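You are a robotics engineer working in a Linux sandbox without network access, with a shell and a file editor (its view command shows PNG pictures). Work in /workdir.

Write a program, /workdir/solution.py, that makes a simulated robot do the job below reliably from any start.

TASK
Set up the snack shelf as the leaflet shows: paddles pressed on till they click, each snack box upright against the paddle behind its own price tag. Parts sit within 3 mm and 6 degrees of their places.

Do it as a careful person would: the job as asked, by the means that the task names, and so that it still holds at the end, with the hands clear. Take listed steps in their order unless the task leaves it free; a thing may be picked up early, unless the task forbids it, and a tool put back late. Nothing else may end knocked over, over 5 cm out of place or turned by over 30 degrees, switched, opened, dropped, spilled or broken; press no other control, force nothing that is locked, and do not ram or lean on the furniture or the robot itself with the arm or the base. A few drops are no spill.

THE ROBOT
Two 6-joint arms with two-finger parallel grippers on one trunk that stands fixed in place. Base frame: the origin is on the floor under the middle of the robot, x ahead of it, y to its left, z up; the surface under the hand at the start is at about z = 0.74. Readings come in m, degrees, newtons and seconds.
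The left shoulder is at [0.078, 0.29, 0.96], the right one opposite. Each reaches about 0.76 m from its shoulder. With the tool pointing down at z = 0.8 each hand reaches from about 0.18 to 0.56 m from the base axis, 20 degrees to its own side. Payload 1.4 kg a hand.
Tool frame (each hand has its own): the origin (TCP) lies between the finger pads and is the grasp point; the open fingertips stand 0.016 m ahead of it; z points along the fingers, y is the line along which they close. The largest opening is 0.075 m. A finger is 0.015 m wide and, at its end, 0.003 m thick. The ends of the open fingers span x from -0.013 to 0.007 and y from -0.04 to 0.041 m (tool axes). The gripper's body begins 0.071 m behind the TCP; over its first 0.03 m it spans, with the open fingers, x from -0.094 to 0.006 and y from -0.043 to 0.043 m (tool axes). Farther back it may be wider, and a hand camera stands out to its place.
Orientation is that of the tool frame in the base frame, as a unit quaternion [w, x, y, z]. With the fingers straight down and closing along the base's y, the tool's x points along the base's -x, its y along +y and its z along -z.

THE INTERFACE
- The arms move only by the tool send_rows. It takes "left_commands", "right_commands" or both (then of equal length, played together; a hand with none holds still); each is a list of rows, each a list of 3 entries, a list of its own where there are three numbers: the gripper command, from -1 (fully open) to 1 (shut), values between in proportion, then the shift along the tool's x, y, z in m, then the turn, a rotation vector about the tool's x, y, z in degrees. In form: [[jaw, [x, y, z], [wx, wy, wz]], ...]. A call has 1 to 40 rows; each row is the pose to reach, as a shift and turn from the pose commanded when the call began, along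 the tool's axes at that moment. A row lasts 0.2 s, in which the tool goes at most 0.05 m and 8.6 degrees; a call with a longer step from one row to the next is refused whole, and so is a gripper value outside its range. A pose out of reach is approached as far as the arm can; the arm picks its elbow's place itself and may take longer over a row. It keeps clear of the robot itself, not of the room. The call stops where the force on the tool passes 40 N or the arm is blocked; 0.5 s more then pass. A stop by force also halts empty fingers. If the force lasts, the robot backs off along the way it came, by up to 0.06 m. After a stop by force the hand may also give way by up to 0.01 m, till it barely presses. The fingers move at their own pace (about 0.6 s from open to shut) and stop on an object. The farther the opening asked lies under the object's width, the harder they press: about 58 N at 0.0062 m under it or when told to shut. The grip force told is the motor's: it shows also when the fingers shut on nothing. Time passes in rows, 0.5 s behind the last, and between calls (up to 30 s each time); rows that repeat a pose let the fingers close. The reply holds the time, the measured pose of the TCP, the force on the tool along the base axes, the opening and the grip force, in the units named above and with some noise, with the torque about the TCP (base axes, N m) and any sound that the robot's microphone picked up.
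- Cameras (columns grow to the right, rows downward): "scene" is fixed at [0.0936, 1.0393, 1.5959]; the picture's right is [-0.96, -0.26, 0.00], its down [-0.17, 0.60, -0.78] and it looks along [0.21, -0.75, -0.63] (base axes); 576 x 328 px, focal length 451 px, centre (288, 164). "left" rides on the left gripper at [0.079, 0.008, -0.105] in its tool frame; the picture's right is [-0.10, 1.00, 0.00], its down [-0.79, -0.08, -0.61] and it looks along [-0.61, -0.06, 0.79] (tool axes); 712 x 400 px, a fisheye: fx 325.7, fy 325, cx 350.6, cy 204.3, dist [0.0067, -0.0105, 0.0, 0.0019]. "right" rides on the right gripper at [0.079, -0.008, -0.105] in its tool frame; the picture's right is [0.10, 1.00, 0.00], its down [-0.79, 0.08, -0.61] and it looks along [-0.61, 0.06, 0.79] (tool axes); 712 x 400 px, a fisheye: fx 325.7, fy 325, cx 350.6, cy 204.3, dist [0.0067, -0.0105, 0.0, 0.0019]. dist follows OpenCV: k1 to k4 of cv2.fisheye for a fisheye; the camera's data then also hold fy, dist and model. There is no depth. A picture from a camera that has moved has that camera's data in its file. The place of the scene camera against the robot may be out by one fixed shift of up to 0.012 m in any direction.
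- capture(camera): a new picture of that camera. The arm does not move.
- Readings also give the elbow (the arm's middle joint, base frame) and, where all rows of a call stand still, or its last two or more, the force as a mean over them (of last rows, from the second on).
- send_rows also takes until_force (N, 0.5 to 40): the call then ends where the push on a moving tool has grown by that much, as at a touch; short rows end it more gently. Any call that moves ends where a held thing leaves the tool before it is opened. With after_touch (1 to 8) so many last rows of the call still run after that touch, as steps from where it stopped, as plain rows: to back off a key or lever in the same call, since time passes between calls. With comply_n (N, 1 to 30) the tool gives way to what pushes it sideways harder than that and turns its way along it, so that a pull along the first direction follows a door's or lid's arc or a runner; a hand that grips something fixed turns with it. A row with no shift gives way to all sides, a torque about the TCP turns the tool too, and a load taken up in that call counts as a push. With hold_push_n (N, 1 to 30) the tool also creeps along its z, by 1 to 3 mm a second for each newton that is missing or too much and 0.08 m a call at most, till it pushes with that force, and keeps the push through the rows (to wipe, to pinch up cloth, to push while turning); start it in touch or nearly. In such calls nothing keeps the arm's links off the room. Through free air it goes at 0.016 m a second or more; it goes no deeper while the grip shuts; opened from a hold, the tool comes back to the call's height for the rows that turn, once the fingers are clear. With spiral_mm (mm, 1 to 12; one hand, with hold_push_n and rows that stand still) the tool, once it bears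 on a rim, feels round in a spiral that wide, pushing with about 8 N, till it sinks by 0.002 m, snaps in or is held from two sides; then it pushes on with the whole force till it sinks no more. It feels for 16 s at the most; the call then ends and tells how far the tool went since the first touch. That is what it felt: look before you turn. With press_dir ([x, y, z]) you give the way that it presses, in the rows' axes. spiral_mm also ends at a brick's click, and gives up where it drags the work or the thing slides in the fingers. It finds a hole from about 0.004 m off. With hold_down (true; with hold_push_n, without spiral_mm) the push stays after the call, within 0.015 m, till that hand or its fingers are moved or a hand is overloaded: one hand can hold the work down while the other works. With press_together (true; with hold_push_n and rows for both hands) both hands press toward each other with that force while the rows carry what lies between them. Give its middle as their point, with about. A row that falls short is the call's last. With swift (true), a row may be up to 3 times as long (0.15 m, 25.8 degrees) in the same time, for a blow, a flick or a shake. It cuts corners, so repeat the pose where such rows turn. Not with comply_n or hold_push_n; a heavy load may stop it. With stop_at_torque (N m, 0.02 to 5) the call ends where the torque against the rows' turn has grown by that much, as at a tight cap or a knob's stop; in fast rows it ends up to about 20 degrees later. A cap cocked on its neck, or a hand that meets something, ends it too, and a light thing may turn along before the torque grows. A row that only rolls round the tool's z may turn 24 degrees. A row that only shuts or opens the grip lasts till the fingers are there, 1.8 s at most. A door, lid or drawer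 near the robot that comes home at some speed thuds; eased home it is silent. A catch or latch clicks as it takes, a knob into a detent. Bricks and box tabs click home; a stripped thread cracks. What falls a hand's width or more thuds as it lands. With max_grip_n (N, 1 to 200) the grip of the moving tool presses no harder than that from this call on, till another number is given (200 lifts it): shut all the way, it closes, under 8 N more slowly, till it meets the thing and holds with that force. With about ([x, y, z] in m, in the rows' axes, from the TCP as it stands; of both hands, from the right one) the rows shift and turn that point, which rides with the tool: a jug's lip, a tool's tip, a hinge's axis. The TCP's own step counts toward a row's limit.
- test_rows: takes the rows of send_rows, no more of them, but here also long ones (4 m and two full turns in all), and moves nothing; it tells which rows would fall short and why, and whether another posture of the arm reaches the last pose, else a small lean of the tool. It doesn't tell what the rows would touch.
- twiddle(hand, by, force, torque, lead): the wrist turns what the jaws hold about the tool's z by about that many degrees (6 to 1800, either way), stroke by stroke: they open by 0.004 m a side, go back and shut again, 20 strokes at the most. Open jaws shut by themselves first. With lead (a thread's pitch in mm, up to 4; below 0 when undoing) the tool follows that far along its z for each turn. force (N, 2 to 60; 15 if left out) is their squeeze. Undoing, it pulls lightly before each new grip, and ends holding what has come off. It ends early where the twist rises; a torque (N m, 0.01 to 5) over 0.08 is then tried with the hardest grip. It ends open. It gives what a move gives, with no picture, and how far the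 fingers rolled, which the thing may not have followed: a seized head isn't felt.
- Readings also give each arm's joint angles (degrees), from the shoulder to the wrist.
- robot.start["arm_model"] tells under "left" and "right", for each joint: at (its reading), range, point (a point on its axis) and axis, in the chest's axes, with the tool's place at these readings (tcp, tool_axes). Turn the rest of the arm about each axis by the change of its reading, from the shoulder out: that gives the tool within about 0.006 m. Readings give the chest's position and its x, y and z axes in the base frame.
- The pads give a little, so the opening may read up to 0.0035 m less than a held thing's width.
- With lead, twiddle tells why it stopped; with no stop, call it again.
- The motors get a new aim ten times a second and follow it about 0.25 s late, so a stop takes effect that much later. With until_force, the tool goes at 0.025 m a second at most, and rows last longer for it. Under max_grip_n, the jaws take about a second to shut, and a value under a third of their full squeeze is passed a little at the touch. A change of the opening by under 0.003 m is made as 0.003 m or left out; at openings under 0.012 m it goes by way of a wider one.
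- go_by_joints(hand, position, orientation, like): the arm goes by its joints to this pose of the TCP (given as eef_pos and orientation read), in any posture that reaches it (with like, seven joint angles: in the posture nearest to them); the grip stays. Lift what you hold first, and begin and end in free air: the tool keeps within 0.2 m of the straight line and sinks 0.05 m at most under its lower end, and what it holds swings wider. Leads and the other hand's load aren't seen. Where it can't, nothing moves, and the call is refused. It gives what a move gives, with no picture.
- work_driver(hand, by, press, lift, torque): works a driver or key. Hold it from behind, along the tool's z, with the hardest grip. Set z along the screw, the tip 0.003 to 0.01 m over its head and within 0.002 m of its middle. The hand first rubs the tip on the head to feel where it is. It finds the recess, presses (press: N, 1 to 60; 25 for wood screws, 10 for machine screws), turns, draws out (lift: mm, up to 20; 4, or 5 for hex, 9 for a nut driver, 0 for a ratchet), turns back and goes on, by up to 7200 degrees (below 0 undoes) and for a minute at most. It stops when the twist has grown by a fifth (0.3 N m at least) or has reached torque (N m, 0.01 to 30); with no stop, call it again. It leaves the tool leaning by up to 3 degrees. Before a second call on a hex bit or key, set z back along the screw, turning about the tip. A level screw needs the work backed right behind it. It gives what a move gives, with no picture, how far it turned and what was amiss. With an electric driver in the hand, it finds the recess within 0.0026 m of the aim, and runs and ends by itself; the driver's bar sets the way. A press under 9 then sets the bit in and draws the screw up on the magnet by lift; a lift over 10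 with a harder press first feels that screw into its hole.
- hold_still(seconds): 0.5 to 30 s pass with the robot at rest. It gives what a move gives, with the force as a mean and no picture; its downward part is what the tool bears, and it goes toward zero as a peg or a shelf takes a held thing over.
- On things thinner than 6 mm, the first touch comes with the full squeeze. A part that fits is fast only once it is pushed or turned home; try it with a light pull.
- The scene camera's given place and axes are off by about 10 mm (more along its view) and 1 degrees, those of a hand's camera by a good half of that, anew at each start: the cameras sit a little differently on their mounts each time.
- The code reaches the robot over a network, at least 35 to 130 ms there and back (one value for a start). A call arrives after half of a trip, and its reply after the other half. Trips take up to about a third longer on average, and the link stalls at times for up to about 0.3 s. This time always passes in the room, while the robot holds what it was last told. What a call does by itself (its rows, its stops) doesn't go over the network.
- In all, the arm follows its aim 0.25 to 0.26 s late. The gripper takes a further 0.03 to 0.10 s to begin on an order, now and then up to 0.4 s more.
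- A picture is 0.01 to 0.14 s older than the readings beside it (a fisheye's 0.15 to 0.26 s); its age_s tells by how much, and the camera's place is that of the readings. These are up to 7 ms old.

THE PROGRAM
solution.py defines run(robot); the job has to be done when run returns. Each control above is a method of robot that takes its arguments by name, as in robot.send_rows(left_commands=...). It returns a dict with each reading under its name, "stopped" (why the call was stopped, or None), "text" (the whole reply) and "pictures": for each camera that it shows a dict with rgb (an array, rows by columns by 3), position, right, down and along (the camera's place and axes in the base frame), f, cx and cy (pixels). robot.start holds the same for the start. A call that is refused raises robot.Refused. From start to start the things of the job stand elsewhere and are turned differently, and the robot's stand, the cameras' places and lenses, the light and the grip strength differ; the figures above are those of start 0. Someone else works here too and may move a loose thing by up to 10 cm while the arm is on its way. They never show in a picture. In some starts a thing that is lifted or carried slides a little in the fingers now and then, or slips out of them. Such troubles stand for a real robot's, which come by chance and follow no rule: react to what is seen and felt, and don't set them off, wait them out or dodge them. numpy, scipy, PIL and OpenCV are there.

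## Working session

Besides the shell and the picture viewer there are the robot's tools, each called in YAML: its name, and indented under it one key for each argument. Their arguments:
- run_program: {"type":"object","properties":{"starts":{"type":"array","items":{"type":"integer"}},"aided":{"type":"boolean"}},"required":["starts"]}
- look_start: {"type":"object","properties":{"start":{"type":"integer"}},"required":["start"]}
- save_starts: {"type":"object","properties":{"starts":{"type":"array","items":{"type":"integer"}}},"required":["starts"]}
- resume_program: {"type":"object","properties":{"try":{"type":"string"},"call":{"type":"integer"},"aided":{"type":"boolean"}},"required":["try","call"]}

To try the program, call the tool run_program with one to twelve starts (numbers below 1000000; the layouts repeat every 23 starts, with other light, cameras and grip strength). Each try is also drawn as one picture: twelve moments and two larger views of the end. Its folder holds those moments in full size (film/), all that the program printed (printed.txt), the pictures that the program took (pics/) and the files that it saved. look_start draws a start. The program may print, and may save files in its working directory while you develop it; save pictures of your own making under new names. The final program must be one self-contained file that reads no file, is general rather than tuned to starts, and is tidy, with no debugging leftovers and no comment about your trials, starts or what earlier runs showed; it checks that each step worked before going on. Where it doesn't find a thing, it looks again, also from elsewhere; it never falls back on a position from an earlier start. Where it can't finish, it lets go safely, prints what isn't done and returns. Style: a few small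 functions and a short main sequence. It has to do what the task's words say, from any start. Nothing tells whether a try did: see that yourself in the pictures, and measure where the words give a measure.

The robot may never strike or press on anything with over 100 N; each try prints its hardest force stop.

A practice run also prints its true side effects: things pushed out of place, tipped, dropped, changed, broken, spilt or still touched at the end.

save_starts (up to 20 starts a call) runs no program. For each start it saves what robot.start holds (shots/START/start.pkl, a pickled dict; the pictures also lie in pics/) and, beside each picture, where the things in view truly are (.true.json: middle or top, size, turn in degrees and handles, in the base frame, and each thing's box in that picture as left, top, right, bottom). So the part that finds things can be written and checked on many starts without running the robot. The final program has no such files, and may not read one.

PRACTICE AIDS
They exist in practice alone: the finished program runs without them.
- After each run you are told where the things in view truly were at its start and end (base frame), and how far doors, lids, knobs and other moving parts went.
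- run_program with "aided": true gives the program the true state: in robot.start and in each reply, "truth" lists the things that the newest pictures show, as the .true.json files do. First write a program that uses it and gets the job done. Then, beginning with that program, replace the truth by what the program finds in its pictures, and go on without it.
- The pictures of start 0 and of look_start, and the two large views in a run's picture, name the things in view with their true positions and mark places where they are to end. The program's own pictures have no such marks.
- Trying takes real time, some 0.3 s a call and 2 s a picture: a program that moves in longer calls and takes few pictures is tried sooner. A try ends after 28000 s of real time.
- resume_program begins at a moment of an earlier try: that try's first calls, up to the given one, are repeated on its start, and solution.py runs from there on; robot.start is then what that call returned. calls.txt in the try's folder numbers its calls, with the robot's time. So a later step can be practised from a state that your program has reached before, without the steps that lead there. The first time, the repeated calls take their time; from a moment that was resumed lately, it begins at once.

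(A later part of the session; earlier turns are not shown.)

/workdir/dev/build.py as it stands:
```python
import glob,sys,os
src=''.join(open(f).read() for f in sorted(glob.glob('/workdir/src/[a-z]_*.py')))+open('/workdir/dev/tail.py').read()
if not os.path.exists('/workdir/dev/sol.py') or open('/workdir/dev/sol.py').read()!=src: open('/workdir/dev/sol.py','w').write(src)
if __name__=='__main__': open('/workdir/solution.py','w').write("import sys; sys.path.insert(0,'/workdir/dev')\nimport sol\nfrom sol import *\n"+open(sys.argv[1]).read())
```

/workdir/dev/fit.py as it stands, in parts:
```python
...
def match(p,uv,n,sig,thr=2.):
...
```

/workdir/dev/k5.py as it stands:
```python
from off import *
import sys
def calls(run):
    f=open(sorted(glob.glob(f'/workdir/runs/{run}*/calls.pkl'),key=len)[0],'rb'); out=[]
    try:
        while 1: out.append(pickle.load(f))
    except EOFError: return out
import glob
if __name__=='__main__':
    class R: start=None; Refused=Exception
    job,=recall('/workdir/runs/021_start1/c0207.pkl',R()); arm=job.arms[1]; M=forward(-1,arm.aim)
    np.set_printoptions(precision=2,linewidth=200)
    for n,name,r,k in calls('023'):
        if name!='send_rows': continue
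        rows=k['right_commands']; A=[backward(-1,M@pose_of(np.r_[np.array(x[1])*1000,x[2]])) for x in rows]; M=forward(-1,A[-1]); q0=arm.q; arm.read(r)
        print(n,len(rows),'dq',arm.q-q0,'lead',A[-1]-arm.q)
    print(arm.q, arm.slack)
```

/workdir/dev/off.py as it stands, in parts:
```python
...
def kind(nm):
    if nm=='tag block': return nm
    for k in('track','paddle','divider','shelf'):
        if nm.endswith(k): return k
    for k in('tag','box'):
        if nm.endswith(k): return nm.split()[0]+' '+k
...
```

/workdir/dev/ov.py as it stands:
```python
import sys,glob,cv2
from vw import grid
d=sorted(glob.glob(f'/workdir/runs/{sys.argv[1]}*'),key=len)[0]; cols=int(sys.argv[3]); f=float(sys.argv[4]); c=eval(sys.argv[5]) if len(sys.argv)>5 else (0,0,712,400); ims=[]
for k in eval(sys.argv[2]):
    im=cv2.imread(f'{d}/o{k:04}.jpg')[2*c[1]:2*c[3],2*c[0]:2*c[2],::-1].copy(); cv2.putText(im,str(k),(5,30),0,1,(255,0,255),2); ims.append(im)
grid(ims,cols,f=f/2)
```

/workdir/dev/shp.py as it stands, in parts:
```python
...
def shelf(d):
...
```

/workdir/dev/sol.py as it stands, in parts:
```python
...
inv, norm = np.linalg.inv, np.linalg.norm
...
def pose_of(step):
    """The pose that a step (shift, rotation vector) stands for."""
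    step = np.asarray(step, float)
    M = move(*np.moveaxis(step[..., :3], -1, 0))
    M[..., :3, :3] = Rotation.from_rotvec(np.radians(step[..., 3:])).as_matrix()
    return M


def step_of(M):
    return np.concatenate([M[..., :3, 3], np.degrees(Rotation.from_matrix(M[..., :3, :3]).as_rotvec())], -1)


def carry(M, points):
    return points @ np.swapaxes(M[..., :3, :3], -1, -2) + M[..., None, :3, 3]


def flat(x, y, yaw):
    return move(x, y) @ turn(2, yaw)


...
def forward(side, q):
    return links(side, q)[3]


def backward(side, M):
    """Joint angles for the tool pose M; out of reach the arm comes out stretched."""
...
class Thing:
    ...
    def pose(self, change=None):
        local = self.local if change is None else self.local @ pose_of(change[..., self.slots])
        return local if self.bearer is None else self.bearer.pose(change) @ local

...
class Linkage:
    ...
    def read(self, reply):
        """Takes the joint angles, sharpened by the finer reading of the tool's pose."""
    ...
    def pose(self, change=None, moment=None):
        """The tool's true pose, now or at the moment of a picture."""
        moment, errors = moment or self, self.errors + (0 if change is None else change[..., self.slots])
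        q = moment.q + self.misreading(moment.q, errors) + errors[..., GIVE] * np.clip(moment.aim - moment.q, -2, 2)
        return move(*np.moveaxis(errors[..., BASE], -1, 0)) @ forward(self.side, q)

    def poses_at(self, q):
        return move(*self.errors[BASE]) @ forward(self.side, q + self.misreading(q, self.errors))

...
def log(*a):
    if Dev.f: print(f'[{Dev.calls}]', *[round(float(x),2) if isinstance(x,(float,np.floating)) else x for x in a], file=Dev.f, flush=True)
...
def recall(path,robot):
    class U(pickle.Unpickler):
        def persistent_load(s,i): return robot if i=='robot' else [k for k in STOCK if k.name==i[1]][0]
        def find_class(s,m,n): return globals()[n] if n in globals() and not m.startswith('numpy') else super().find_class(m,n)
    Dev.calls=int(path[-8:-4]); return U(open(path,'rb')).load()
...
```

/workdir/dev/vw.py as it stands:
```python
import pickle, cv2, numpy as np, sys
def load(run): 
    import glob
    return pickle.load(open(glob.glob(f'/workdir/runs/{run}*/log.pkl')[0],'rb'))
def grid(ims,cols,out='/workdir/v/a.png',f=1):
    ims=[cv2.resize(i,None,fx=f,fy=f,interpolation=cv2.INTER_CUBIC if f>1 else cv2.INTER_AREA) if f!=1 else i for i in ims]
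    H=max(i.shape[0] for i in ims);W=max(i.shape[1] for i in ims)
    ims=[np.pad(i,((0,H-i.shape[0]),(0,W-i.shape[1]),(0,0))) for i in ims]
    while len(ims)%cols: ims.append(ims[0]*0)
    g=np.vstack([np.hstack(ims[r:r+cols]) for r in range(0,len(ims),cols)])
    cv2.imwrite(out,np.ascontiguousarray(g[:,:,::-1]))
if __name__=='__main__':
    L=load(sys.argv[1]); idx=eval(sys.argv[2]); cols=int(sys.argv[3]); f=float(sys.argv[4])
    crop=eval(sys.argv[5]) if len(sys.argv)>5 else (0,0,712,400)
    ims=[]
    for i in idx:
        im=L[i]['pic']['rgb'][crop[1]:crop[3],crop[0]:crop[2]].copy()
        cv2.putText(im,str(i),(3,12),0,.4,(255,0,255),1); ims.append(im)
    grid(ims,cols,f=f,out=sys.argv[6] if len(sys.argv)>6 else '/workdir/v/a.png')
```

```bash
cd /workdir && ./lg 032_start32 439 463 "CHECK|fit (t|p|s|d|y|r)" | cut -c1-130 | head -60; dev/py ov.py 032_start32 "[447,449,452,453]" 2 .5
```

```text
[439] fit green tag 0.98 n16 s0.5
[439] true yellow tag [ 1 -4 0 -1 0]
[439] true red tag [ 2 -6 0 -1 0]
[439] true green tag [ 1 -7 1 -1 0]
[439] INSPECT [-0.3 -0.1 0. ] [-0.4 -0.5 -0.2] [ 0.5 0.6 -0.3]
[439] STEP DONE 0 133.25
[439] PLAN green box 5.5 right 36 to [575.8 -81.6 24.3]
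[440] moved [ 1.5 0.1 5.4 -5.3 -1.3 0.4] [-1. -1. 1. -1. 1. 1.] 96.44 [8.3, -3.3, 0.1]
[441] fit green box 0.87 n101 s1.5
[441] true green box [-4 -3 -1 -1 0]
[442] moved [-0.3 -1.3 -2.9 5.8 -0.9 -2.1] [ 1. 1. 1. -1. 1. 1.] 99.96 [-0.5, -1.1, 3.2]
[443] fit green box 0.87 n115 s1.4
[443] true green box [-4 -3 -1 -1 0]
[443] hover miss [-1.6 0.4 -2.5 -0.1 0. 0. ]
[444] moved [-0. -3.6 1.4 1.3 -1.4 1. ] [ 1. 1. 1. -1. 1. 1.] 102.15 [-0.4, -1.6, 4.4]
[445] grip [ 0.4 -0.1 1.8 0.2 0. -0.1] 35.6 6.0
[446] moved [ 2.5 0.9 5.2 -1. 1.2 2.3] [ 1. -1. -1. 1. 1. 1.] 99.86 [-0.2, -0.7, -5.2]
[447] fit green box 0.86 n118 s1.0
[447] true green box [-6 -2 -1 -1 0] slip 2.1
[447] PLAN green box 4.1 right False to [575.7 -81.6 24.3]
[448] moved [ 1.9 0.5 -4.3 6.5 -1.2 0.8] [ 1. 1. -1. 1. -1. -1.] 38.93 [-15.9, -5.8, -4.8]
[449] fit green box 0.85 n118 s0.9
[449] true green box [ 0 -8 2 -1 0] slip 2.0
[450] EVENT miss [-0.6 -1.6 0.2 -2.5 1.8 -0.9]
[450] moved [ -6. -16.5 1.9 -24.6 17.7 -8.7] [ 1. 1. -1. -1. 1. 1.] 54.48 [-10.8, -7.9, 0.4]
[451] WIDE green box 0.4 0.96 38.47 4.53 [ 27.9 0.7 12. 0. -17.7 0.4]
[451] fit green box 0.95 n86 s4.5
[451] true green box [ 0 -7 -1 0 4] slip 19.0
[452] fit green box 0.95 n95 s1.2
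[452] true green box [ 0 -7 -1 0 4] slip 19.4
[452] seen [ -8.7 -18.4 39.8 0.7 14. -0.2] [ 9.8 18.5 48. ]
[453] moved [ 1.7 2.4 3.3 -1.9 3.2 2.1] [ 1. 1. -1. 1. 1. 1.] 46.94 [-12.3, -4.9, -3.6]
[453] PLAN green box 21.9 right False to [320. 40. 0.]
[454] moved [ 8.3 0.9 -5.2 2.6 -8.1 2.5] [ 1. 1. 1. -1. 1. 1.] 79.95 [-0.4, 1.3, 2.9]
[455] fit green box 0.88 n86 s0.5
[455] true green box [ 4 0 -3 0 4] slip 0.2
[456] moved [-4.3 3.1 -0.7 -5.5 -5.5 -2.7] [ 1. 1. 1. -1. 1. 1.] 79.79 [0.9, -1.4, 2.5]
[456] above [-0.8 -1.2 -2.9 -0.1 -0.6 -0.3]
[457] moved [-3.3 -0. -1. 1.2 -5.5 1.9] [ 1. 1. 1. -1. 1. 1.] 82.07 [0.3, 0.9, 2.7]
[458] fit green box 0.90 n86 s0.6
[458] true green box [ 4 -1 -2 -1 3] slip 0.4
[459] moved [ 3.5 -6.6 -4.3 6.4 12.9 1.5] [ 1. 1. 1. -1. -1. 1.] 82.7 [1.1, 1.3, 6.3]
[459] sunk 0 [ 0.5 -0.6 3.7 -0.1 0.5 0.3] 4.0
[460] fit green box 0.86 n86 s1.3
[460] true green box [ 4 -1 -2 -1 1] slip 0.6
[460] seen [ 0. -0.6 3.3 -0.1 0.7 0.2] [0.1 0.7 3.7]
[463] moved [-0.1 0.9 5. -6.1 -0.5 -1. ] [ 0. -1. -1. 1. 0. 0.] 78.48 [0.0, 0.5, -3.9][ WARN:0@0.039] global loadsave.cpp:275 findDecoder imread_('/workdir/runs/032_start32/o0453.jpg'): can't open/read file: check file path/integrity
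Traceback (most recent call last):
  File "/workdir/dev/ov.py", line 5, in <module>
    im=cv2.imread(f'{d}/o{k:04}.jpg')[2*c[1]:2*c[3],2*c[0]:2*c[2],::-1].copy(); cv2.putText(im,str(k),(5,30),0,1,(255,0,255),2); ims.append(im)
       ~~~~~~~~~~~~~~~~~~~~~~~~~~~~~~^^^^^^^^^^^^^^^^^^^^^^^^^^^^^^^^^^
TypeError: 'NoneType' object is not subscriptable
```

View /workdir/v/a.png

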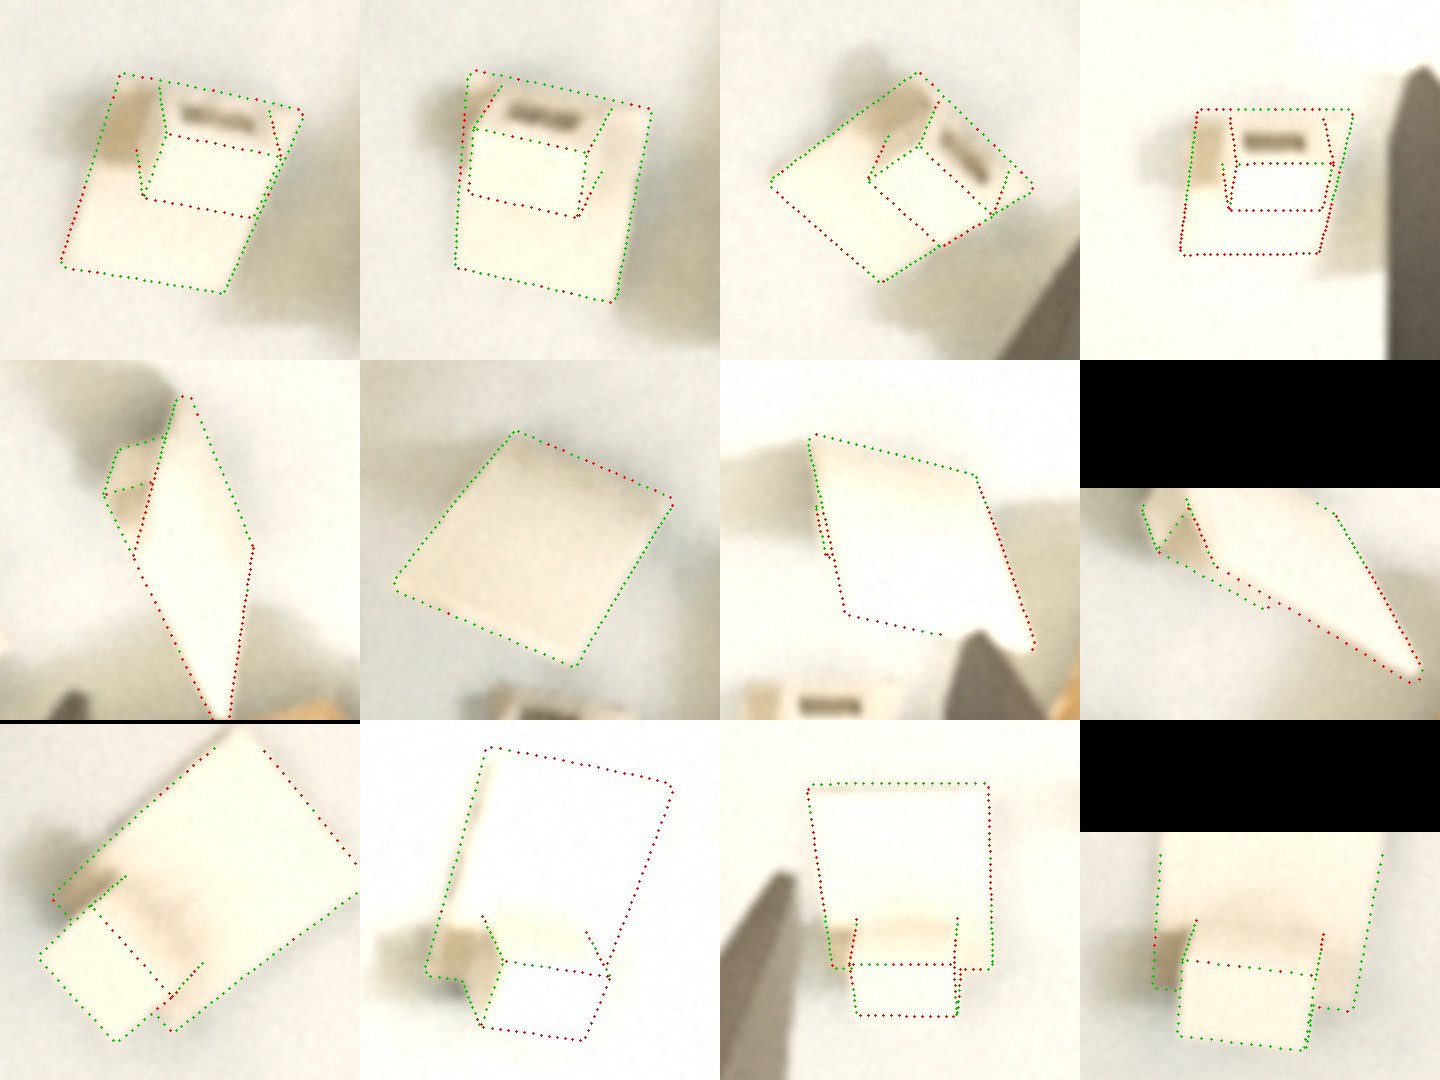

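```bash
cd /workdir && dev/py ov.py 032_start32 "[449,451]" 2 .5; cat > /tmp/t.py <<'E'
from off import *
from k5 import calls
job,=recall('/workdir/runs/032_start32/c0447.pkl',None)
a=job.arms[1]; t=a.held; S=job.shelf.pose(); print(step_of(S),step_of(inv(t.local)))
C={c[0]:c for c in calls('032_start32')}
def T(n,name): return [x for x in C[n][2]['truth'] if name in x['name']][0]
s=[x for c in C.values() for x in c[2].get('truth') or [] if 'snack shelf' in x['name'] and 'leaf' not in x['name']][-1]; St=flat(*np.array(s['centre'][:2])*1000,s['yaw'])
for n in 449,451:
    x=T(n,'apple'); print(n,'true',carry(inv(St),np.array([x['centre']])*1000-[0,0,740]),x['tilt'],x['yaw']-s['yaw'])
a.read(C[448][2]); print('q',a.q)
b=a.aim
def rows(n,base):
    R=np.array([np.r_[np.array(r[1])*1000,r[2]] for r in C[n][3]['right_commands']]); return base@pose_of(R)
R=rows(448,forward(-1,a.aim)); R2=rows(450,R[-1])
for M in [R[-1],*R2]:
    q=backward(-1,M); print(q,step_of(inv(S)@a.poses_at(q)@t.local))
a.read(C[450][2]); print(a.q)
E
dev/py /tmp/t.py
```

```text
[ 489.7 -126.1   -0.9   -0.5    0.3    5.9] [  3.5   0.1  96.5 173.5  -0.1 -46.1]
449 true [[ 85.4  12.6 146. ]] 1 0.0
451 true [[ 88.8  17.3 110. ]] 18 1.0
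q [20.6 54.1 38.5 60.6 95.7 11.8]
[21.  55.2 38.1 60.4 95.  11. ] [  86.6   20.9   90.5   -1.4    2.4 -178.2]
[21.1 52.4 39.5 59.4 95.  11. ] [  90.7   23.5  110.4    2.1    3.5 -178.1]
[21.1 52.1 42.3 57.  94.9 11.1] [  91.1   25.   100.6    1.9    3.6 -178. ]
[21.2 51.8 45.1 54.6 94.8 11.1] [  91.1   26.3   90.7    1.8    3.7 -177.9]
[21.3 51.5 47.9 52.2 94.7 11.2] [  90.6   27.4   80.8    1.6    3.8 -177.9]
[21.4 51.2 50.7 49.7 94.7 11.2] [  89.7   28.5   70.8    1.5    3.9 -177.8]
[21.5 50.9 53.5 47.3 94.6 11.3] [  88.3   29.3   60.8    1.4    4.  -177.7]
[21.5 50.6 56.3 44.9 94.5 11.3] [  86.4   30.1   50.8    1.2    4.2 -177.6]
[21.5 50.6 56.3 44.9 94.5 11.3] [  86.4   30.1   50.8    1.2    4.2 -177.6]
[21.5 50.6 56.3 44.9 94.5 12.6] [  86.4   32.1   50.9    1.1    5.2 -178.7]
[21.8 50.9 56.  44.6 94.9 13.2] [  88.6   34.6   50.5    1.7    5.3 -179.2]
[21.8 53.4 54.6 44.6 96.1 13.2] [  91.    29.9   35.2    0.7    3.3 -179.8]
[22.1 53.9 54.  44.3 96.9 13.5] [ 94.5  30.6  33.7  -1.4  -2.7 179.8]
[22.3 54.2 53.7 44.  97.3 13.8] [ 96.7  32.7  33.2  -2.   -2.5 179.6]
[22.3 54.2 53.7 44.  97.3 13.8] [ 96.7  32.7  33.2  -2.   -2.5 179.6]
[21.5 51.5 54.7 42.8 98.1 12.4]
```

View /workdir/v/a.png

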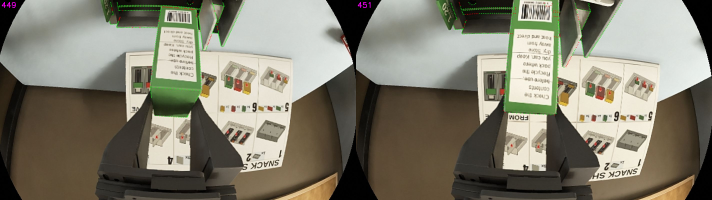

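```bash
cd /workdir && ./lg 032_start32 505 655 "CHECK|fit|moved|hover|grip|true [^g]|true green tag" | awk '{n=substr($1,2)+0} n<536||n>600' | cut -c1-110 | head -70; echo; ./lg 032_start34 414 433 "CHECK|moved" | cut -c1-110 | tail -28
```

```text
[505] true green box [ 6 -2 -1 0 0]
[505] released [ 2.6 0.7 0.4 0.4 -0.1 -1. ]
[505] PLAN green box 5.1 right 36 to [575.6 -81.9 24.7]
[508] true green box [ 6 -2 -1 -1 0]
[510] true green box [ 6 -2 -1 -1 0]
[512] true green box [ 6 -2 -1 -1 0]
[514] true green box [ 6 -2 -1 -1 0]
[518] true green box [ 8 -3 0 -1 -2] slip 3.4
[518] PLAN green box 3.5 right False to [575.6 -81.8 24.7]
[520] true green box [ 0 -6 2 -1 1] slip 3.4
[521] EVENT miss [-0.9 -0.8 -1.8 -0.8 2.1 -1.5]
[522] WIDE green box 0.47 0.89 30.43 2.64 [-27.9 1.4 10.5 1.1 18.7 0.6]
[522] true green box [-2 -7 0 -1 4] slip 19.5
[523] true green box [-2 -7 0 -1 4] slip 19.6
[523] seen [ -7.6 -21.5 38.7 1.2 15. -0.1] [ 8.8 21.6 47.7]
[524] PLAN green box 22.0 right False to [360. 0. 0.]
[526] true green box [ 2 -3 -2 -1 3] slip 0.4
[527] above [-3.7 -2.4 -3.7 -0.4 0.7 0.3]
[529] true green box [ 3 -3 -2 -1 3] slip 0.6
[530] sunk 0 [ 2.7 0.6 3.5 -0.1 -0.9 -0.4] 4.05
[531] true green box [ 2 -4 -2 -1 1] slip 0.8
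[531] seen [ 2.4 0.8 3.1 -0. -0.7 -0.4] [2.6 1. 3.5]
[535] true green box [ 3 -3 0 0 0]
[535] released [ 0. 1.1 -0.3 0. 0. -0.6]
[535] PLAN green box 7.9 left 66 to [575.9 -82. 25. ]
[601] true green box [ 6 -1 -1 0 0]
[601] released [ 0.1 0.1 0.2 0. 0.3 -0.2]
[601] PLAN green box 17.3 right 36 to [576.2 -81.7 24.9]
[604] true green box [ 6 -2 -1 0 0]
[606] true green box [ 5 -2 -1 -1 0]
[608] true green box [ 4 -3 0 -1 0]
[612] true green box [ 2 -3 0 -1 -1] slip 2.4
[612] PLAN green box 10.8 right False to [575.7 -82.4 24.9]
[614] true green box [ 0 -6 1 0 0] slip 2.6
[615] above [-3.9 0.1 -9. -0.5 1.1 0. ]
[617] true green box [ 0 -6 3 -1 0] slip 2.9
[618] sunk 0 [-1.3 -1.6 -0.6 1.5 0.3 -0.2] -1.01
[619] true green box [ 0 -6 2 -1 1] slip 2.9
[619] seen [-1.1 -0.6 -0.5 1.6 0.1 -0.2] [1.1 0.7 0.1]
[623] true green box [ 3 -6 1 -2 0]
[623] released [-3.4 -0.3 -0.3 0.2 -0.3 0.1]
[623] PLAN green box 17.2 right 36 to [575.6 -82.5 25. ]
[625] true green box [ 3 -6 1 -2 0]
[627] true green box [ 3 -6 1 -2 0]
[629] true green box [ 3 -6 1 -2 0]
[633] true green box [ 0 -6 2 -1 0] slip 7.0
[633] PLAN green box 9.8 right False to [575.4 -82.3 25. ]
[635] true green box [-1 -7 2 0 1] slip 0.3
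[636] above [ -1.7 -1.2 -11.2 -0.2 1. 0.1]
[638] true green box [ 0 -6 3 -1 0] slip 0.7
[639] above [-2.9 -0.4 -3.1 0.2 0.6 -0.3]
[640] above [-1.6 0.7 -0.2 -0.2 0.2 0.2]
[641] above [-0.3 0.6 1.1 -0. 0.1 -0. ]
[642] sunk 0 [ 1.5 -1. 2.9 1.9 -0.2 -0.4] 2.56
[643] true green box [ 0 -6 2 0 0] slip 1.1
[643] seen [ 2.4 -0.4 3.2 1.8 -0.5 -0.4] [2.6 0.7 4.1]
[646] true green box [ 0 -5 2 0 0] slip 0.9
[648] true green box [ 1 -5 2 -1 1] slip 1.5
[649] sunk 0 [-2.3 -0.6 1. 1.7 0.3 -0.2] 0.66
[650] true green box [ 0 -6 1 0 1] slip 2.0
[650] seen [-0.9 0.1 1.1 1.7 -0.5 -0.2] [1. 0.2 1.9]
[654] true green box [ 3 -6 1 0 0]
[654] released [-2.4 -0.3 -0.3 0.1 -0.2 -0.1]
[654] STEP DONE 3 162.47

[417] fit paddle 0.86 n90 s2.8
[417] fit track 0.99 n73 s0.5
[417] fit shelf 0.94 n382 s2.2
[417] fit track 0.82 n33 s0.5
[417] fit paddle 0.80 n88 s0.8
[419] fit paddle 0.93 n93 s1.2
[419] fit track 0.98 n75 s0.9
[419] fit shelf 0.88 n418 s1.9
[419] fit track 0.83 n13 s0.3
[419] fit paddle 0.80 n87 s0.7
[420] above [-3.1 1.4 6.9 -0.2 0.7 0. ]
[421] above [-3.4 -0.3 3.5 -0.3 0.6 -0. ]
[422] above [ 3.3 0.1 -2.8 0.2 -0.3 -0.2]
[423] sunk 0 [ 1.6 -7.3 13. -0.7 -0.2 -0.1] 11.28
[425] sunk 1 [ 1.6 -1.4 0. -0.3 -0.4 1. ] -1.72
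[426] fit paddle 0.93 n95 s0.6
[426] fit track 0.99 n57 s0.7
[426] fit shelf 0.92 n430 s1.9
[426] WIDE track 0.51 0.79 9.77 0.6 [-2.3 -1. 0.1 -0. 0. 1. ]
[426] fit track 0.75 n32 s0.6
[426] fit paddle 0.76 n62 s0.6
[426] seen [ 4.8 -0. 0.6 -0.4 -0.3 0.1] [4.8 0.1 0.8]
[428] text heard: snap
[432] fit shelf 0.90 n450 s2.0
[432] fit track 0.57 n126 s1.7
[432] fit paddle 0.41 n91 s2.2
[432] MISSING paddle
[432] LOOK AGAIN [ 520.8 -197. ]
```

```bash
cd /workdir && cat > /tmp/t.py <<'E'
from off import *
from k5 import calls
import glob,re
for d in sorted(glob.glob('/workdir/runs/03[012]_*')):
    run=d.split('/')[-1]; C={c[0]:c for c in calls(run)}
    S=[x for c in C.values() for x in c[2].get('truth') or [] if 'snack shelf' in x['name'] and 'leaf' not in x['name']]; out=[]; kind=None
    for l in open(d+'/log.txt'):
        m=re.match(r'\[(\d+)\] PLAN (\w+) box \S+ (\w+) (\d\d)',l)
        if m: kind,arm,w=m[2],m[3],m[4]
        m=re.match(r'\[(\d+)\] +(seen|released) \[(.*?)\]',l)
        if m and kind:
            e=np.array(m[3].split(),float); T=[x for x in C[int(m[1])][2]['truth'] if kind in x['name'] and 'box' in x['name']]
            if not T or norm(e[:3])>10: continue
            x=T[0]; s=S[-1]; St=flat(*np.array(s['centre'][:2])*1000,s['yaw']); p=carry(inv(St),np.array([x['centre']])*1000-[0,0,740])[0]-[dict(yellow=-90,red=0,green=90)[kind],35.3,73.5]
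            if norm(p)>15: continue
            est=carry(pose_of(e),np.array([[0,0,47.5]]))[0]-[0,0,47.5]
            out.append(f"{kind[0]}{arm[0].upper()}{w}{m[2][0]}"+'(%.1f %.1f %.1f)'%tuple(est-p))
    if out: print(run,round(S[-1]['yaw']),*out)
E
dev/py /tmp/t.py
```

```text
030_start0 -90 rL66s(1.7 -2.0 0.7) rL66s(5.9 -1.1 -0.2) rL66s(-0.8 -2.1 0.8) rL66s(3.8 -2.0 -0.1) rL66s(1.5 -1.7 0.1) rL66s(1.8 -1.8 2.2) rL66s(0.1 -1.7 2.2) rL66s(-0.3 -1.5 1.4) rL66r(1.3 -1.2 0.5) gR66s(1.8 0.1 -1.1) gR66r(2.1 1.0 0.5) yL66s(-2.3 0.0 -0.9) yL66r(-0.3 -0.9 0.5)
030_start1 -89 gR66s(-2.9 1.2 0.2) gR66s(-4.9 7.5 -0.4) gR66s(-2.8 3.1 0.4) gR66s(-8.8 3.0 -0.4) gR66s(-4.3 4.9 -0.2) gR66s(-0.5 5.4 -0.2) gR66r(-0.5 7.6 0.5) rL66s(1.8 0.5 1.3) rL66s(1.6 -1.1 1.3) rL66s(3.3 -0.9 1.3) rL66s(1.6 -1.0 2.0) rL66s(-0.4 -0.7 1.2) rL66r(0.9 0.5 0.5) yL66s(-5.4 -1.9 -0.9) yL66s(-3.7 -1.7 -1.1) yL66r(-0.6 0.6 0.5)
030_start13 -84 rL66s(-1.7 1.9 0.5) rL66r(-2.5 -2.0 1.4) rR66s(0.1 4.1 0.3) rR66s(3.4 3.2 0.2) rR66s(1.5 6.4 0.4) rR66s(0.8 2.1 0.5) rR66r(-1.7 0.2 0.5) yL66s(-0.4 -1.7 1.0) yL66s(-0.4 -0.7 1.3) yL66r(0.1 -1.4 0.6) gR66s(5.5 -1.0 -0.4) gR66s(4.4 1.1 0.4)
030_start6 -86 rL66s(1.7 3.1 0.6) rL66s(1.8 2.9 0.5) rL66s(1.4 4.0 1.5) rL66s(-0.2 5.2 1.3) rL66s(-0.3 5.1 0.4) rL66s(-0.3 6.2 0.4) rL66s(0.6 5.4 1.3) rL66s(-0.2 5.5 0.7) rL66s(0.1 7.4 -0.3) rL66s(-0.3 5.9 0.3) rL66s(-0.3 4.6 0.3) rL66s(-0.1 4.0 0.2) rL66s(-0.3 3.3 1.1) rL66s(-0.7 2.7 0.5) rR66s(1.2 2.8 1.1) rR66r(1.7 0.8 0.6) gR66s(0.7 4.7 -1.1) gR66s(4.7 -0.2 -0.8) gR66s(-1.2 -0.4 -0.8) gR66r(-3.3 -1.2 0.5) gR66s(7.2 8.3 -0.3) gR66s(7.3 -0.2 -0.2) gR66s(4.8 0.3 -0.5) gR66s(0.7 0.0 0.6) gR66r(-1.2 1.4 0.5) yL66s(-0.5 0.1 -1.8) yL66r(0.7 0.4 0.5)
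031_start13 -84 rL66s(0.5 2.8 0.7) rL66r(1.3 1.5 1.3) yL66s(-1.3 2.0 1.5) yL66r(-2.4 -0.4 1.2) gR66s(0.0 1.0 -1.5) gR66r(2.1 2.5 1.1) gR66s(0.7 1.8 -1.3) gR66r(1.2 2.4 0.6) yL66s(-1.5 2.0 1.5) yL66s(-1.7 0.8 1.6) yL66s(-1.1 0.0 0.9) yL66r(-1.6 -0.4 1.1) yL66s(-1.6 1.1 1.3) yL66s(-1.8 -0.6 1.4) yL66s(-1.2 -1.7 1.6) yL66s(-1.8 -1.0 1.4) yL66s(-1.8 -1.7 1.7) yL66s(-1.7 -1.1 1.5) yL66s(-2.0 -1.1 1.2) yL66r(-1.4 -0.5 0.6) rR66s(0.4 1.5 1.3) rR66s(-0.0 0.8 1.3) rR66s(0.2 -0.6 1.0) rR66r(-0.6 0.8 1.2) rR66s(0.2 0.8 1.5) rR66s(0.1 0.4 1.4) rR66r(1.2 1.0 1.7) rR66s(0.2 1.5 1.2) rR66r(0.9 0.9 1.4) yR66s(-1.1 0.4 1.1) yR66r(-1.1 -0.6 1.2) yR66s(-1.3 0.9 0.9) yR66r(-1.2 -0.6 1.0) yR66s(-1.6 0.3 0.9) yR66r(-1.7 -0.5 1.0)
031_start3 -94 rL66s(0.1 3.7 -0.1) rL66s(0.7 3.9 -0.0) rL66r(-0.1 4.8 1.3) rR66s(0.1 1.5 0.1) rR66s(1.1 1.3 0.3) rR66s(0.9 0.8 0.3) rR66r(1.0 1.4 1.1) yL66s(-1.5 -0.5 1.1) yL66s(-1.1 -1.3 1.3) yL66s(-1.1 -1.9 1.6) yL66s(-1.0 -2.4 1.6) yL66r(-1.1 -0.1 0.6) gR66s(0.3 0.1 -1.0) gR66s(-0.3 0.6 -1.1) gR66s(-0.0 0.2 -0.9) gR66r(0.4 -0.4 0.3)
031_start7 -96 rL66s(1.0 1.4 2.0) rL66s(1.0 1.3 1.8) rL66r(1.1 0.5 1.5) gR66s(0.8 -0.3 -0.2) gR66s(0.7 -0.6 -0.3) gR66s(0.3 -0.5 -0.4) gR66r(2.4 0.6 0.9) yL66s(0.4 2.7 -2.2) yL66r(-1.5 0.5 0.5)
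032_start25 -90 gR36s(1.0 -0.6 -1.9) gR36r(-0.3 -1.0 0.4) gR66s(0.4 0.8 -0.3) gR66r(1.6 -0.6 0.8) rL66s(-0.5 -0.3 1.4) rL66s(-0.2 -1.4 1.4) rL66r(0.5 -0.4 2.3) yL66s(-1.7 -2.8 0.5) yL66r(-2.1 0.1 0.7)
032_start28 -172 yL66s(-2.1 2.1 -0.1) yL66s(0.8 1.8 0.1) yL66r(0.3 -0.2 0.7) rL66s(0.0 0.4 1.2) rL66r(0.6 0.6 1.4) gR36s(-0.7 0.2 -2.1) gR36r(-0.4 -0.4 0.4)
032_start32 5 gR36s(3.7 -0.3 -1.0) gR36r(1.0 0.1 0.2) gR36s(3.7 -0.0 -1.3) gR36s(3.4 0.3 -0.4) gR36r(1.1 0.3 0.2)
032_start38 -86 gR66s(0.5 2.9 -0.2) gR66r(-0.3 1.4 0.6) rL66s(-0.2 2.2 0.8) rL66s(0.7 1.1 1.0) rL66r(0.1 0.3 2.1) yL66s(-0.9 4.1 0.9) yL66r(-0.7 0.3 1.1) gR66s(-0.0 3.1 -0.2) gR66r(-0.1 0.3 0.8)
```

```bash
cd /workdir && grep -E "STOCK paddle|MISSING|PLAN pad" runs/032_start34/log.txt | awk '{n=substr($1,2)+0} n>430' | cut -c1-100 | head -24; dev/py ov.py 032_start34 "[426,432,503,637]" 2 .5; grep -B12 -A3 "MISSING" runs/032_start28/log.txt | grep -v "^\[[0-9]*\]     [a-z]* *\[" | cut -c1-100 | tail -12;  grep -B6 -A1 "MISSING paddle" runs/032_start35/log.txt | cut -c1-100; ./lg 032_start34 78 90 "fit|CHECK|true" | cut -c1-200; ./lg 032_start34 201 219 "fit|CHECK|moved" | cut -c1-200
```

```text
[432] MISSING paddle
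[458] STOCK paddle MISSING
[458] STOCK paddle [ 337.  -171.6   26.8] 172 [99. 72.]
[458] STOCK paddle [ 428.  -184.3   26.8] 172 [96. 66.]
[500] STOCK paddle [317.3 718.3  -0. ] 62 [77. 70.]
[500] STOCK paddle [ 336.9 -171.1   26.8] 171 [99. 72.]
[500] STOCK paddle [ 427.9 -184.2   26.7] 172 [96. 66.]
[500] PLAN paddle 7.1 left 54 to [280.   0.   0.]
[503] MISSING paddle
[509] STOCK paddle MISSING
[509] STOCK paddle [ 336.9 -171.1   26.8] 171 [99. 72.]
[509] STOCK paddle [ 427.9 -184.2   26.7] 172 [96. 66.]
[550] STOCK paddle MISSING
[550] STOCK paddle [ 336.1 -171.    26.8] 171 [99. 72.]
[550] STOCK paddle [ 427.1 -183.9   26.7] 172 [96. 66.]
[550] NO PLAN paddle
[592] STOCK paddle MISSING
[592] STOCK paddle [ 336.4 -171.2   26.8] 171 [99. 72.]
[592] STOCK paddle [ 427.4 -184.1   26.6] 172 [96. 66.]
[592] NO PLAN paddle
[634] STOCK paddle [319.6 726.8  -0. ] 63 [81. 61.]
[634] STOCK paddle [ 336.4 -171.6   26.8] 172 [99. 72.]
[634] STOCK paddle [ 427.4 -184.5   26.7] 172 [96. 66.]
[634] PLAN paddle 7.1 left 54 to [240.   0.   0.]
[150] CHECKPOINT
[150] PLAN track 0.7 right 42 to [ 325.1 -106.2   13. ]
[151]    moved [-0.3 -3.3  0.4  3.  -0.1  0.9] [-1. -1. -1.  1.  1.  1.] 106.98 [0.9, -1.4, -4.9]
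[152]    moved [ 3.  -0.  -2.8 -3.4 -7.2  1.4] [ 1.  1. -1. -1.  0. -1.] 59.31 [-2.3, -6.0, 0.4]
[153]     fit shelf 0.97 n156 s0.7
[153]     fit yellow box 0.98 n31 s1.2
[153]     fit track 0.05 n338 s0.1
[153]     true track [-76 -48  -1  -1   0]
[153] MISSING track
[153] LOOK AGAIN [278.9 120.5]
[154]    moved [ 2.7 -0.7 -1.8  3.1  4.4  0.9] [-1. -1.  1.  1.  1.  1.] 107.02 [5.7, -2.2, 2.0]
[155]    moved [-1.4 -5.6 -0.8  1.   1.7 -1.4] [ 1. -1.  1. -1.  1.  1.] 116.22 [4.7, 0.4, 2.6]
[243] PLAN paddle 11.7 right 33 to [ 240. -400.    0.]
[244]    moved [ 2.   0.8 -5.4  1.9  7.5  0.9] [-1.  1.  1. -1. -1. -1.] 64.34 [1.5, -0.4, 3.4]
[245]     fit shelf 0.67 n143 s1.8
[245]     fit divider 0.76 n103 s1.7
[245]     fit paddle 0.37 n79 s0.5
[245]     true paddle [ 5 -3  0 -1  0]
[245] MISSING paddle
[245] LOOK AGAIN [ 578.3 -366.4]
[78] PLAN track 1.7 right False to [ 527.3 -136.3 12.2]
[79] EVENT miss [-0.4 2.6 1.8 -1.5 -0.5 -0.5]
[79] moved [ -4.1 25.7 17.8 -15.4 -4.8 -4.9] [-1. 1. 1. -1. -1. -1.] 33.23 [15.0, 7.0, -1.4]
[80] WIDE shelf 0.56 0.92 132.04 3.57 [-10.1 -6.3 3.4 1.1 -0.1 0. ]
[81] text stopped in row 10 (right hand): the force on the tool passed its limit at 40 N (the readings are from after the stop); the commanded pose is now the measured one
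[83] moved [ 8.3 20.8 -10.1 -22.9 -7.6 8. ] [0. 0. 0. 0. 0. 0.] 30.0 [0.7, -0.1, 1.3]
[83] PLAN track 17.3 right False to [ 240. -240. 0.]
[84] moved [ 3.9 7.7 2.5 -3. -0.3 -5.6] [ 1. 1. 1. -1. 1. -1.] 146.68 [0.2, 0.4, 3.1]
[86] moved [-5.4 0.2 -1.9 9.3 -6. -5. ] [ 1. 1. 1. -1. 1. 1.] 148.58 [1.1, -2.3, 7.7]
[88] moved [ -0.6 -16. -3.8 26.1 1.6 -0.8] [ 1. 1. 1. -1. 1. 1.] 148.88 [-1.6, -1.4, 16.4]
[88] sunk 0 [ 2.8 1.5 5.4 0.3 -0.7 0. ] 6.08
[90] moved [ 0.8 -19.4 3.6 21.1 3.8 -1.1] [ 1. 1. 1. -1. -1. 1.] 148.87 [-4.9, -4.4, 18.9]
[90] sunk 1 [ 4.9 2.8 5. 0.4 -0.5 0.2] 5.75
[201] released [ 0.3 -0.2 0.3 0. -0. 0.3]
[201] PLAN track 7.2 right 42 to [ 445.7 -121.2 11.9]
[205] hover miss [-4.9 -0. -2.3 -0.3 -0.1 0.3]
[207] hover miss [-3.3 1.6 -3.1 -0.5 -0.1 0. ]
[209] hover miss [-5.2 0.9 -4.4 -0.3 -0.1 0.1]
[211] hover miss [ 1.1 -1.7 0.9 0.5 0.2 -0.2]
[213] grip [ 1.1 0. 2.2 -0.4 -0.2 0.1] 40.9 59.1
[215] PLAN track 4.9 right False to [ 444.3 -122.1 12.6]
[216] text stopped in row 1 (right hand): the held thing left the tool; the commanded pose is now the measured one
[219] MISSING track
[219] LOOK AGAIN [565. 50.1]
```

View /workdir/v/a.png

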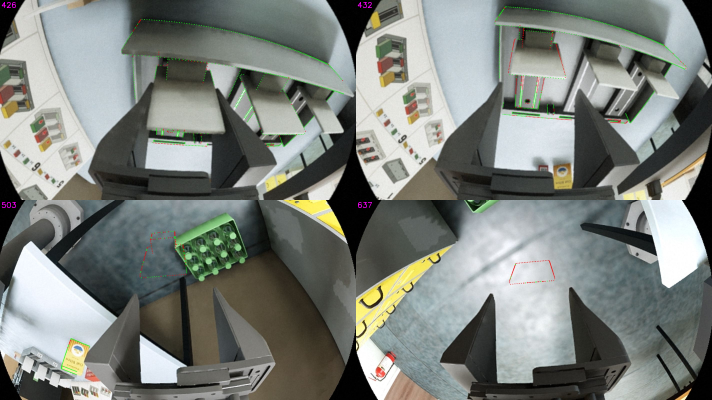

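```bash
cd /workdir && cat > /tmp/t.py <<'E'
from off import *
import glob,re
R=[]
for d in sorted(glob.glob('/workdir/runs/03[12]_*')):
    L=open(d+'/log.txt').read().split('\n')
    for l,n in zip(L,L[1:]):
        m=re.match(r'\[(\d+)\] +moved \[(.*?)\] \[(.*?)\] (\S+) \[(.*)\]',l)
        if m and 'sunk' not in n:
            R.append([float(m[4]),*np.array(m[2].split(),float)/10,norm(eval(m[5]))])
R=np.array(R)
for a,b in [(0,31),(31,34),(34,37),(37,40),(40,43),(43,46),(46,50),(50,60),(60,80),(80,120),(120,140),(140,170)]:
    r=R[(R[:,0]>=a)&(R[:,0]<b)]
    if len(r): print(a,b,len(r),np.sqrt((r[:,1:7]**2).mean(0))*10,'>1.5: %.2f'%(abs(r[:,1:7]).max(1)>1.5).mean(),'F %.0f %.0f'%(np.median(r[:,7]),r[:,7].max()))
E
dev/py /tmp/t.py
```

```text
0 31 125 [ 2.1  8.5 15.1 11.6  3.6  2.2] >1.5: 0.38 F 8 18
31 34 12 [ 4.   8.9 10.3  7.2  2.1  2.3] >1.5: 0.17 F 15 17
34 37 20 [1.7 6.  9.7 7.1 2.2 1.7] >1.5: 0.15 F 6 16
37 40 46 [2.8 7.2 8.4 5.9 2.1 1.9] >1.5: 0.09 F 8 18
40 43 94 [2.  6.9 8.4 6.1 2.3 1.9] >1.5: 0.07 F 6 17
43 46 113 [2.6 5.8 6.3 4.9 2.1 1.8] >1.5: 0.03 F 4 17
46 50 127 [2.2 5.9 7.5 5.7 2.8 1.5] >1.5: 0.04 F 5 18
50 60 427 [2.7 5.3 5.6 4.4 2.6 2. ] >1.5: 0.02 F 5 17
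60 80 655 [2.8 4.1 4.4 3.8 2.2 1.9] >1.5: 0.00 F 8 15
80 120 1119 [2.4 4.3 3.1 3.8 2.7 2.4] >1.5: 0.00 F 6 12
120 140 199 [2.3 3.8 2.8 3.5 2.7 2.4] >1.5: 0.00 F 4 9
140 170 116 [3.  5.8 2.6 3.5 3.5 3.1] >1.5: 0.01 F 4 9
```

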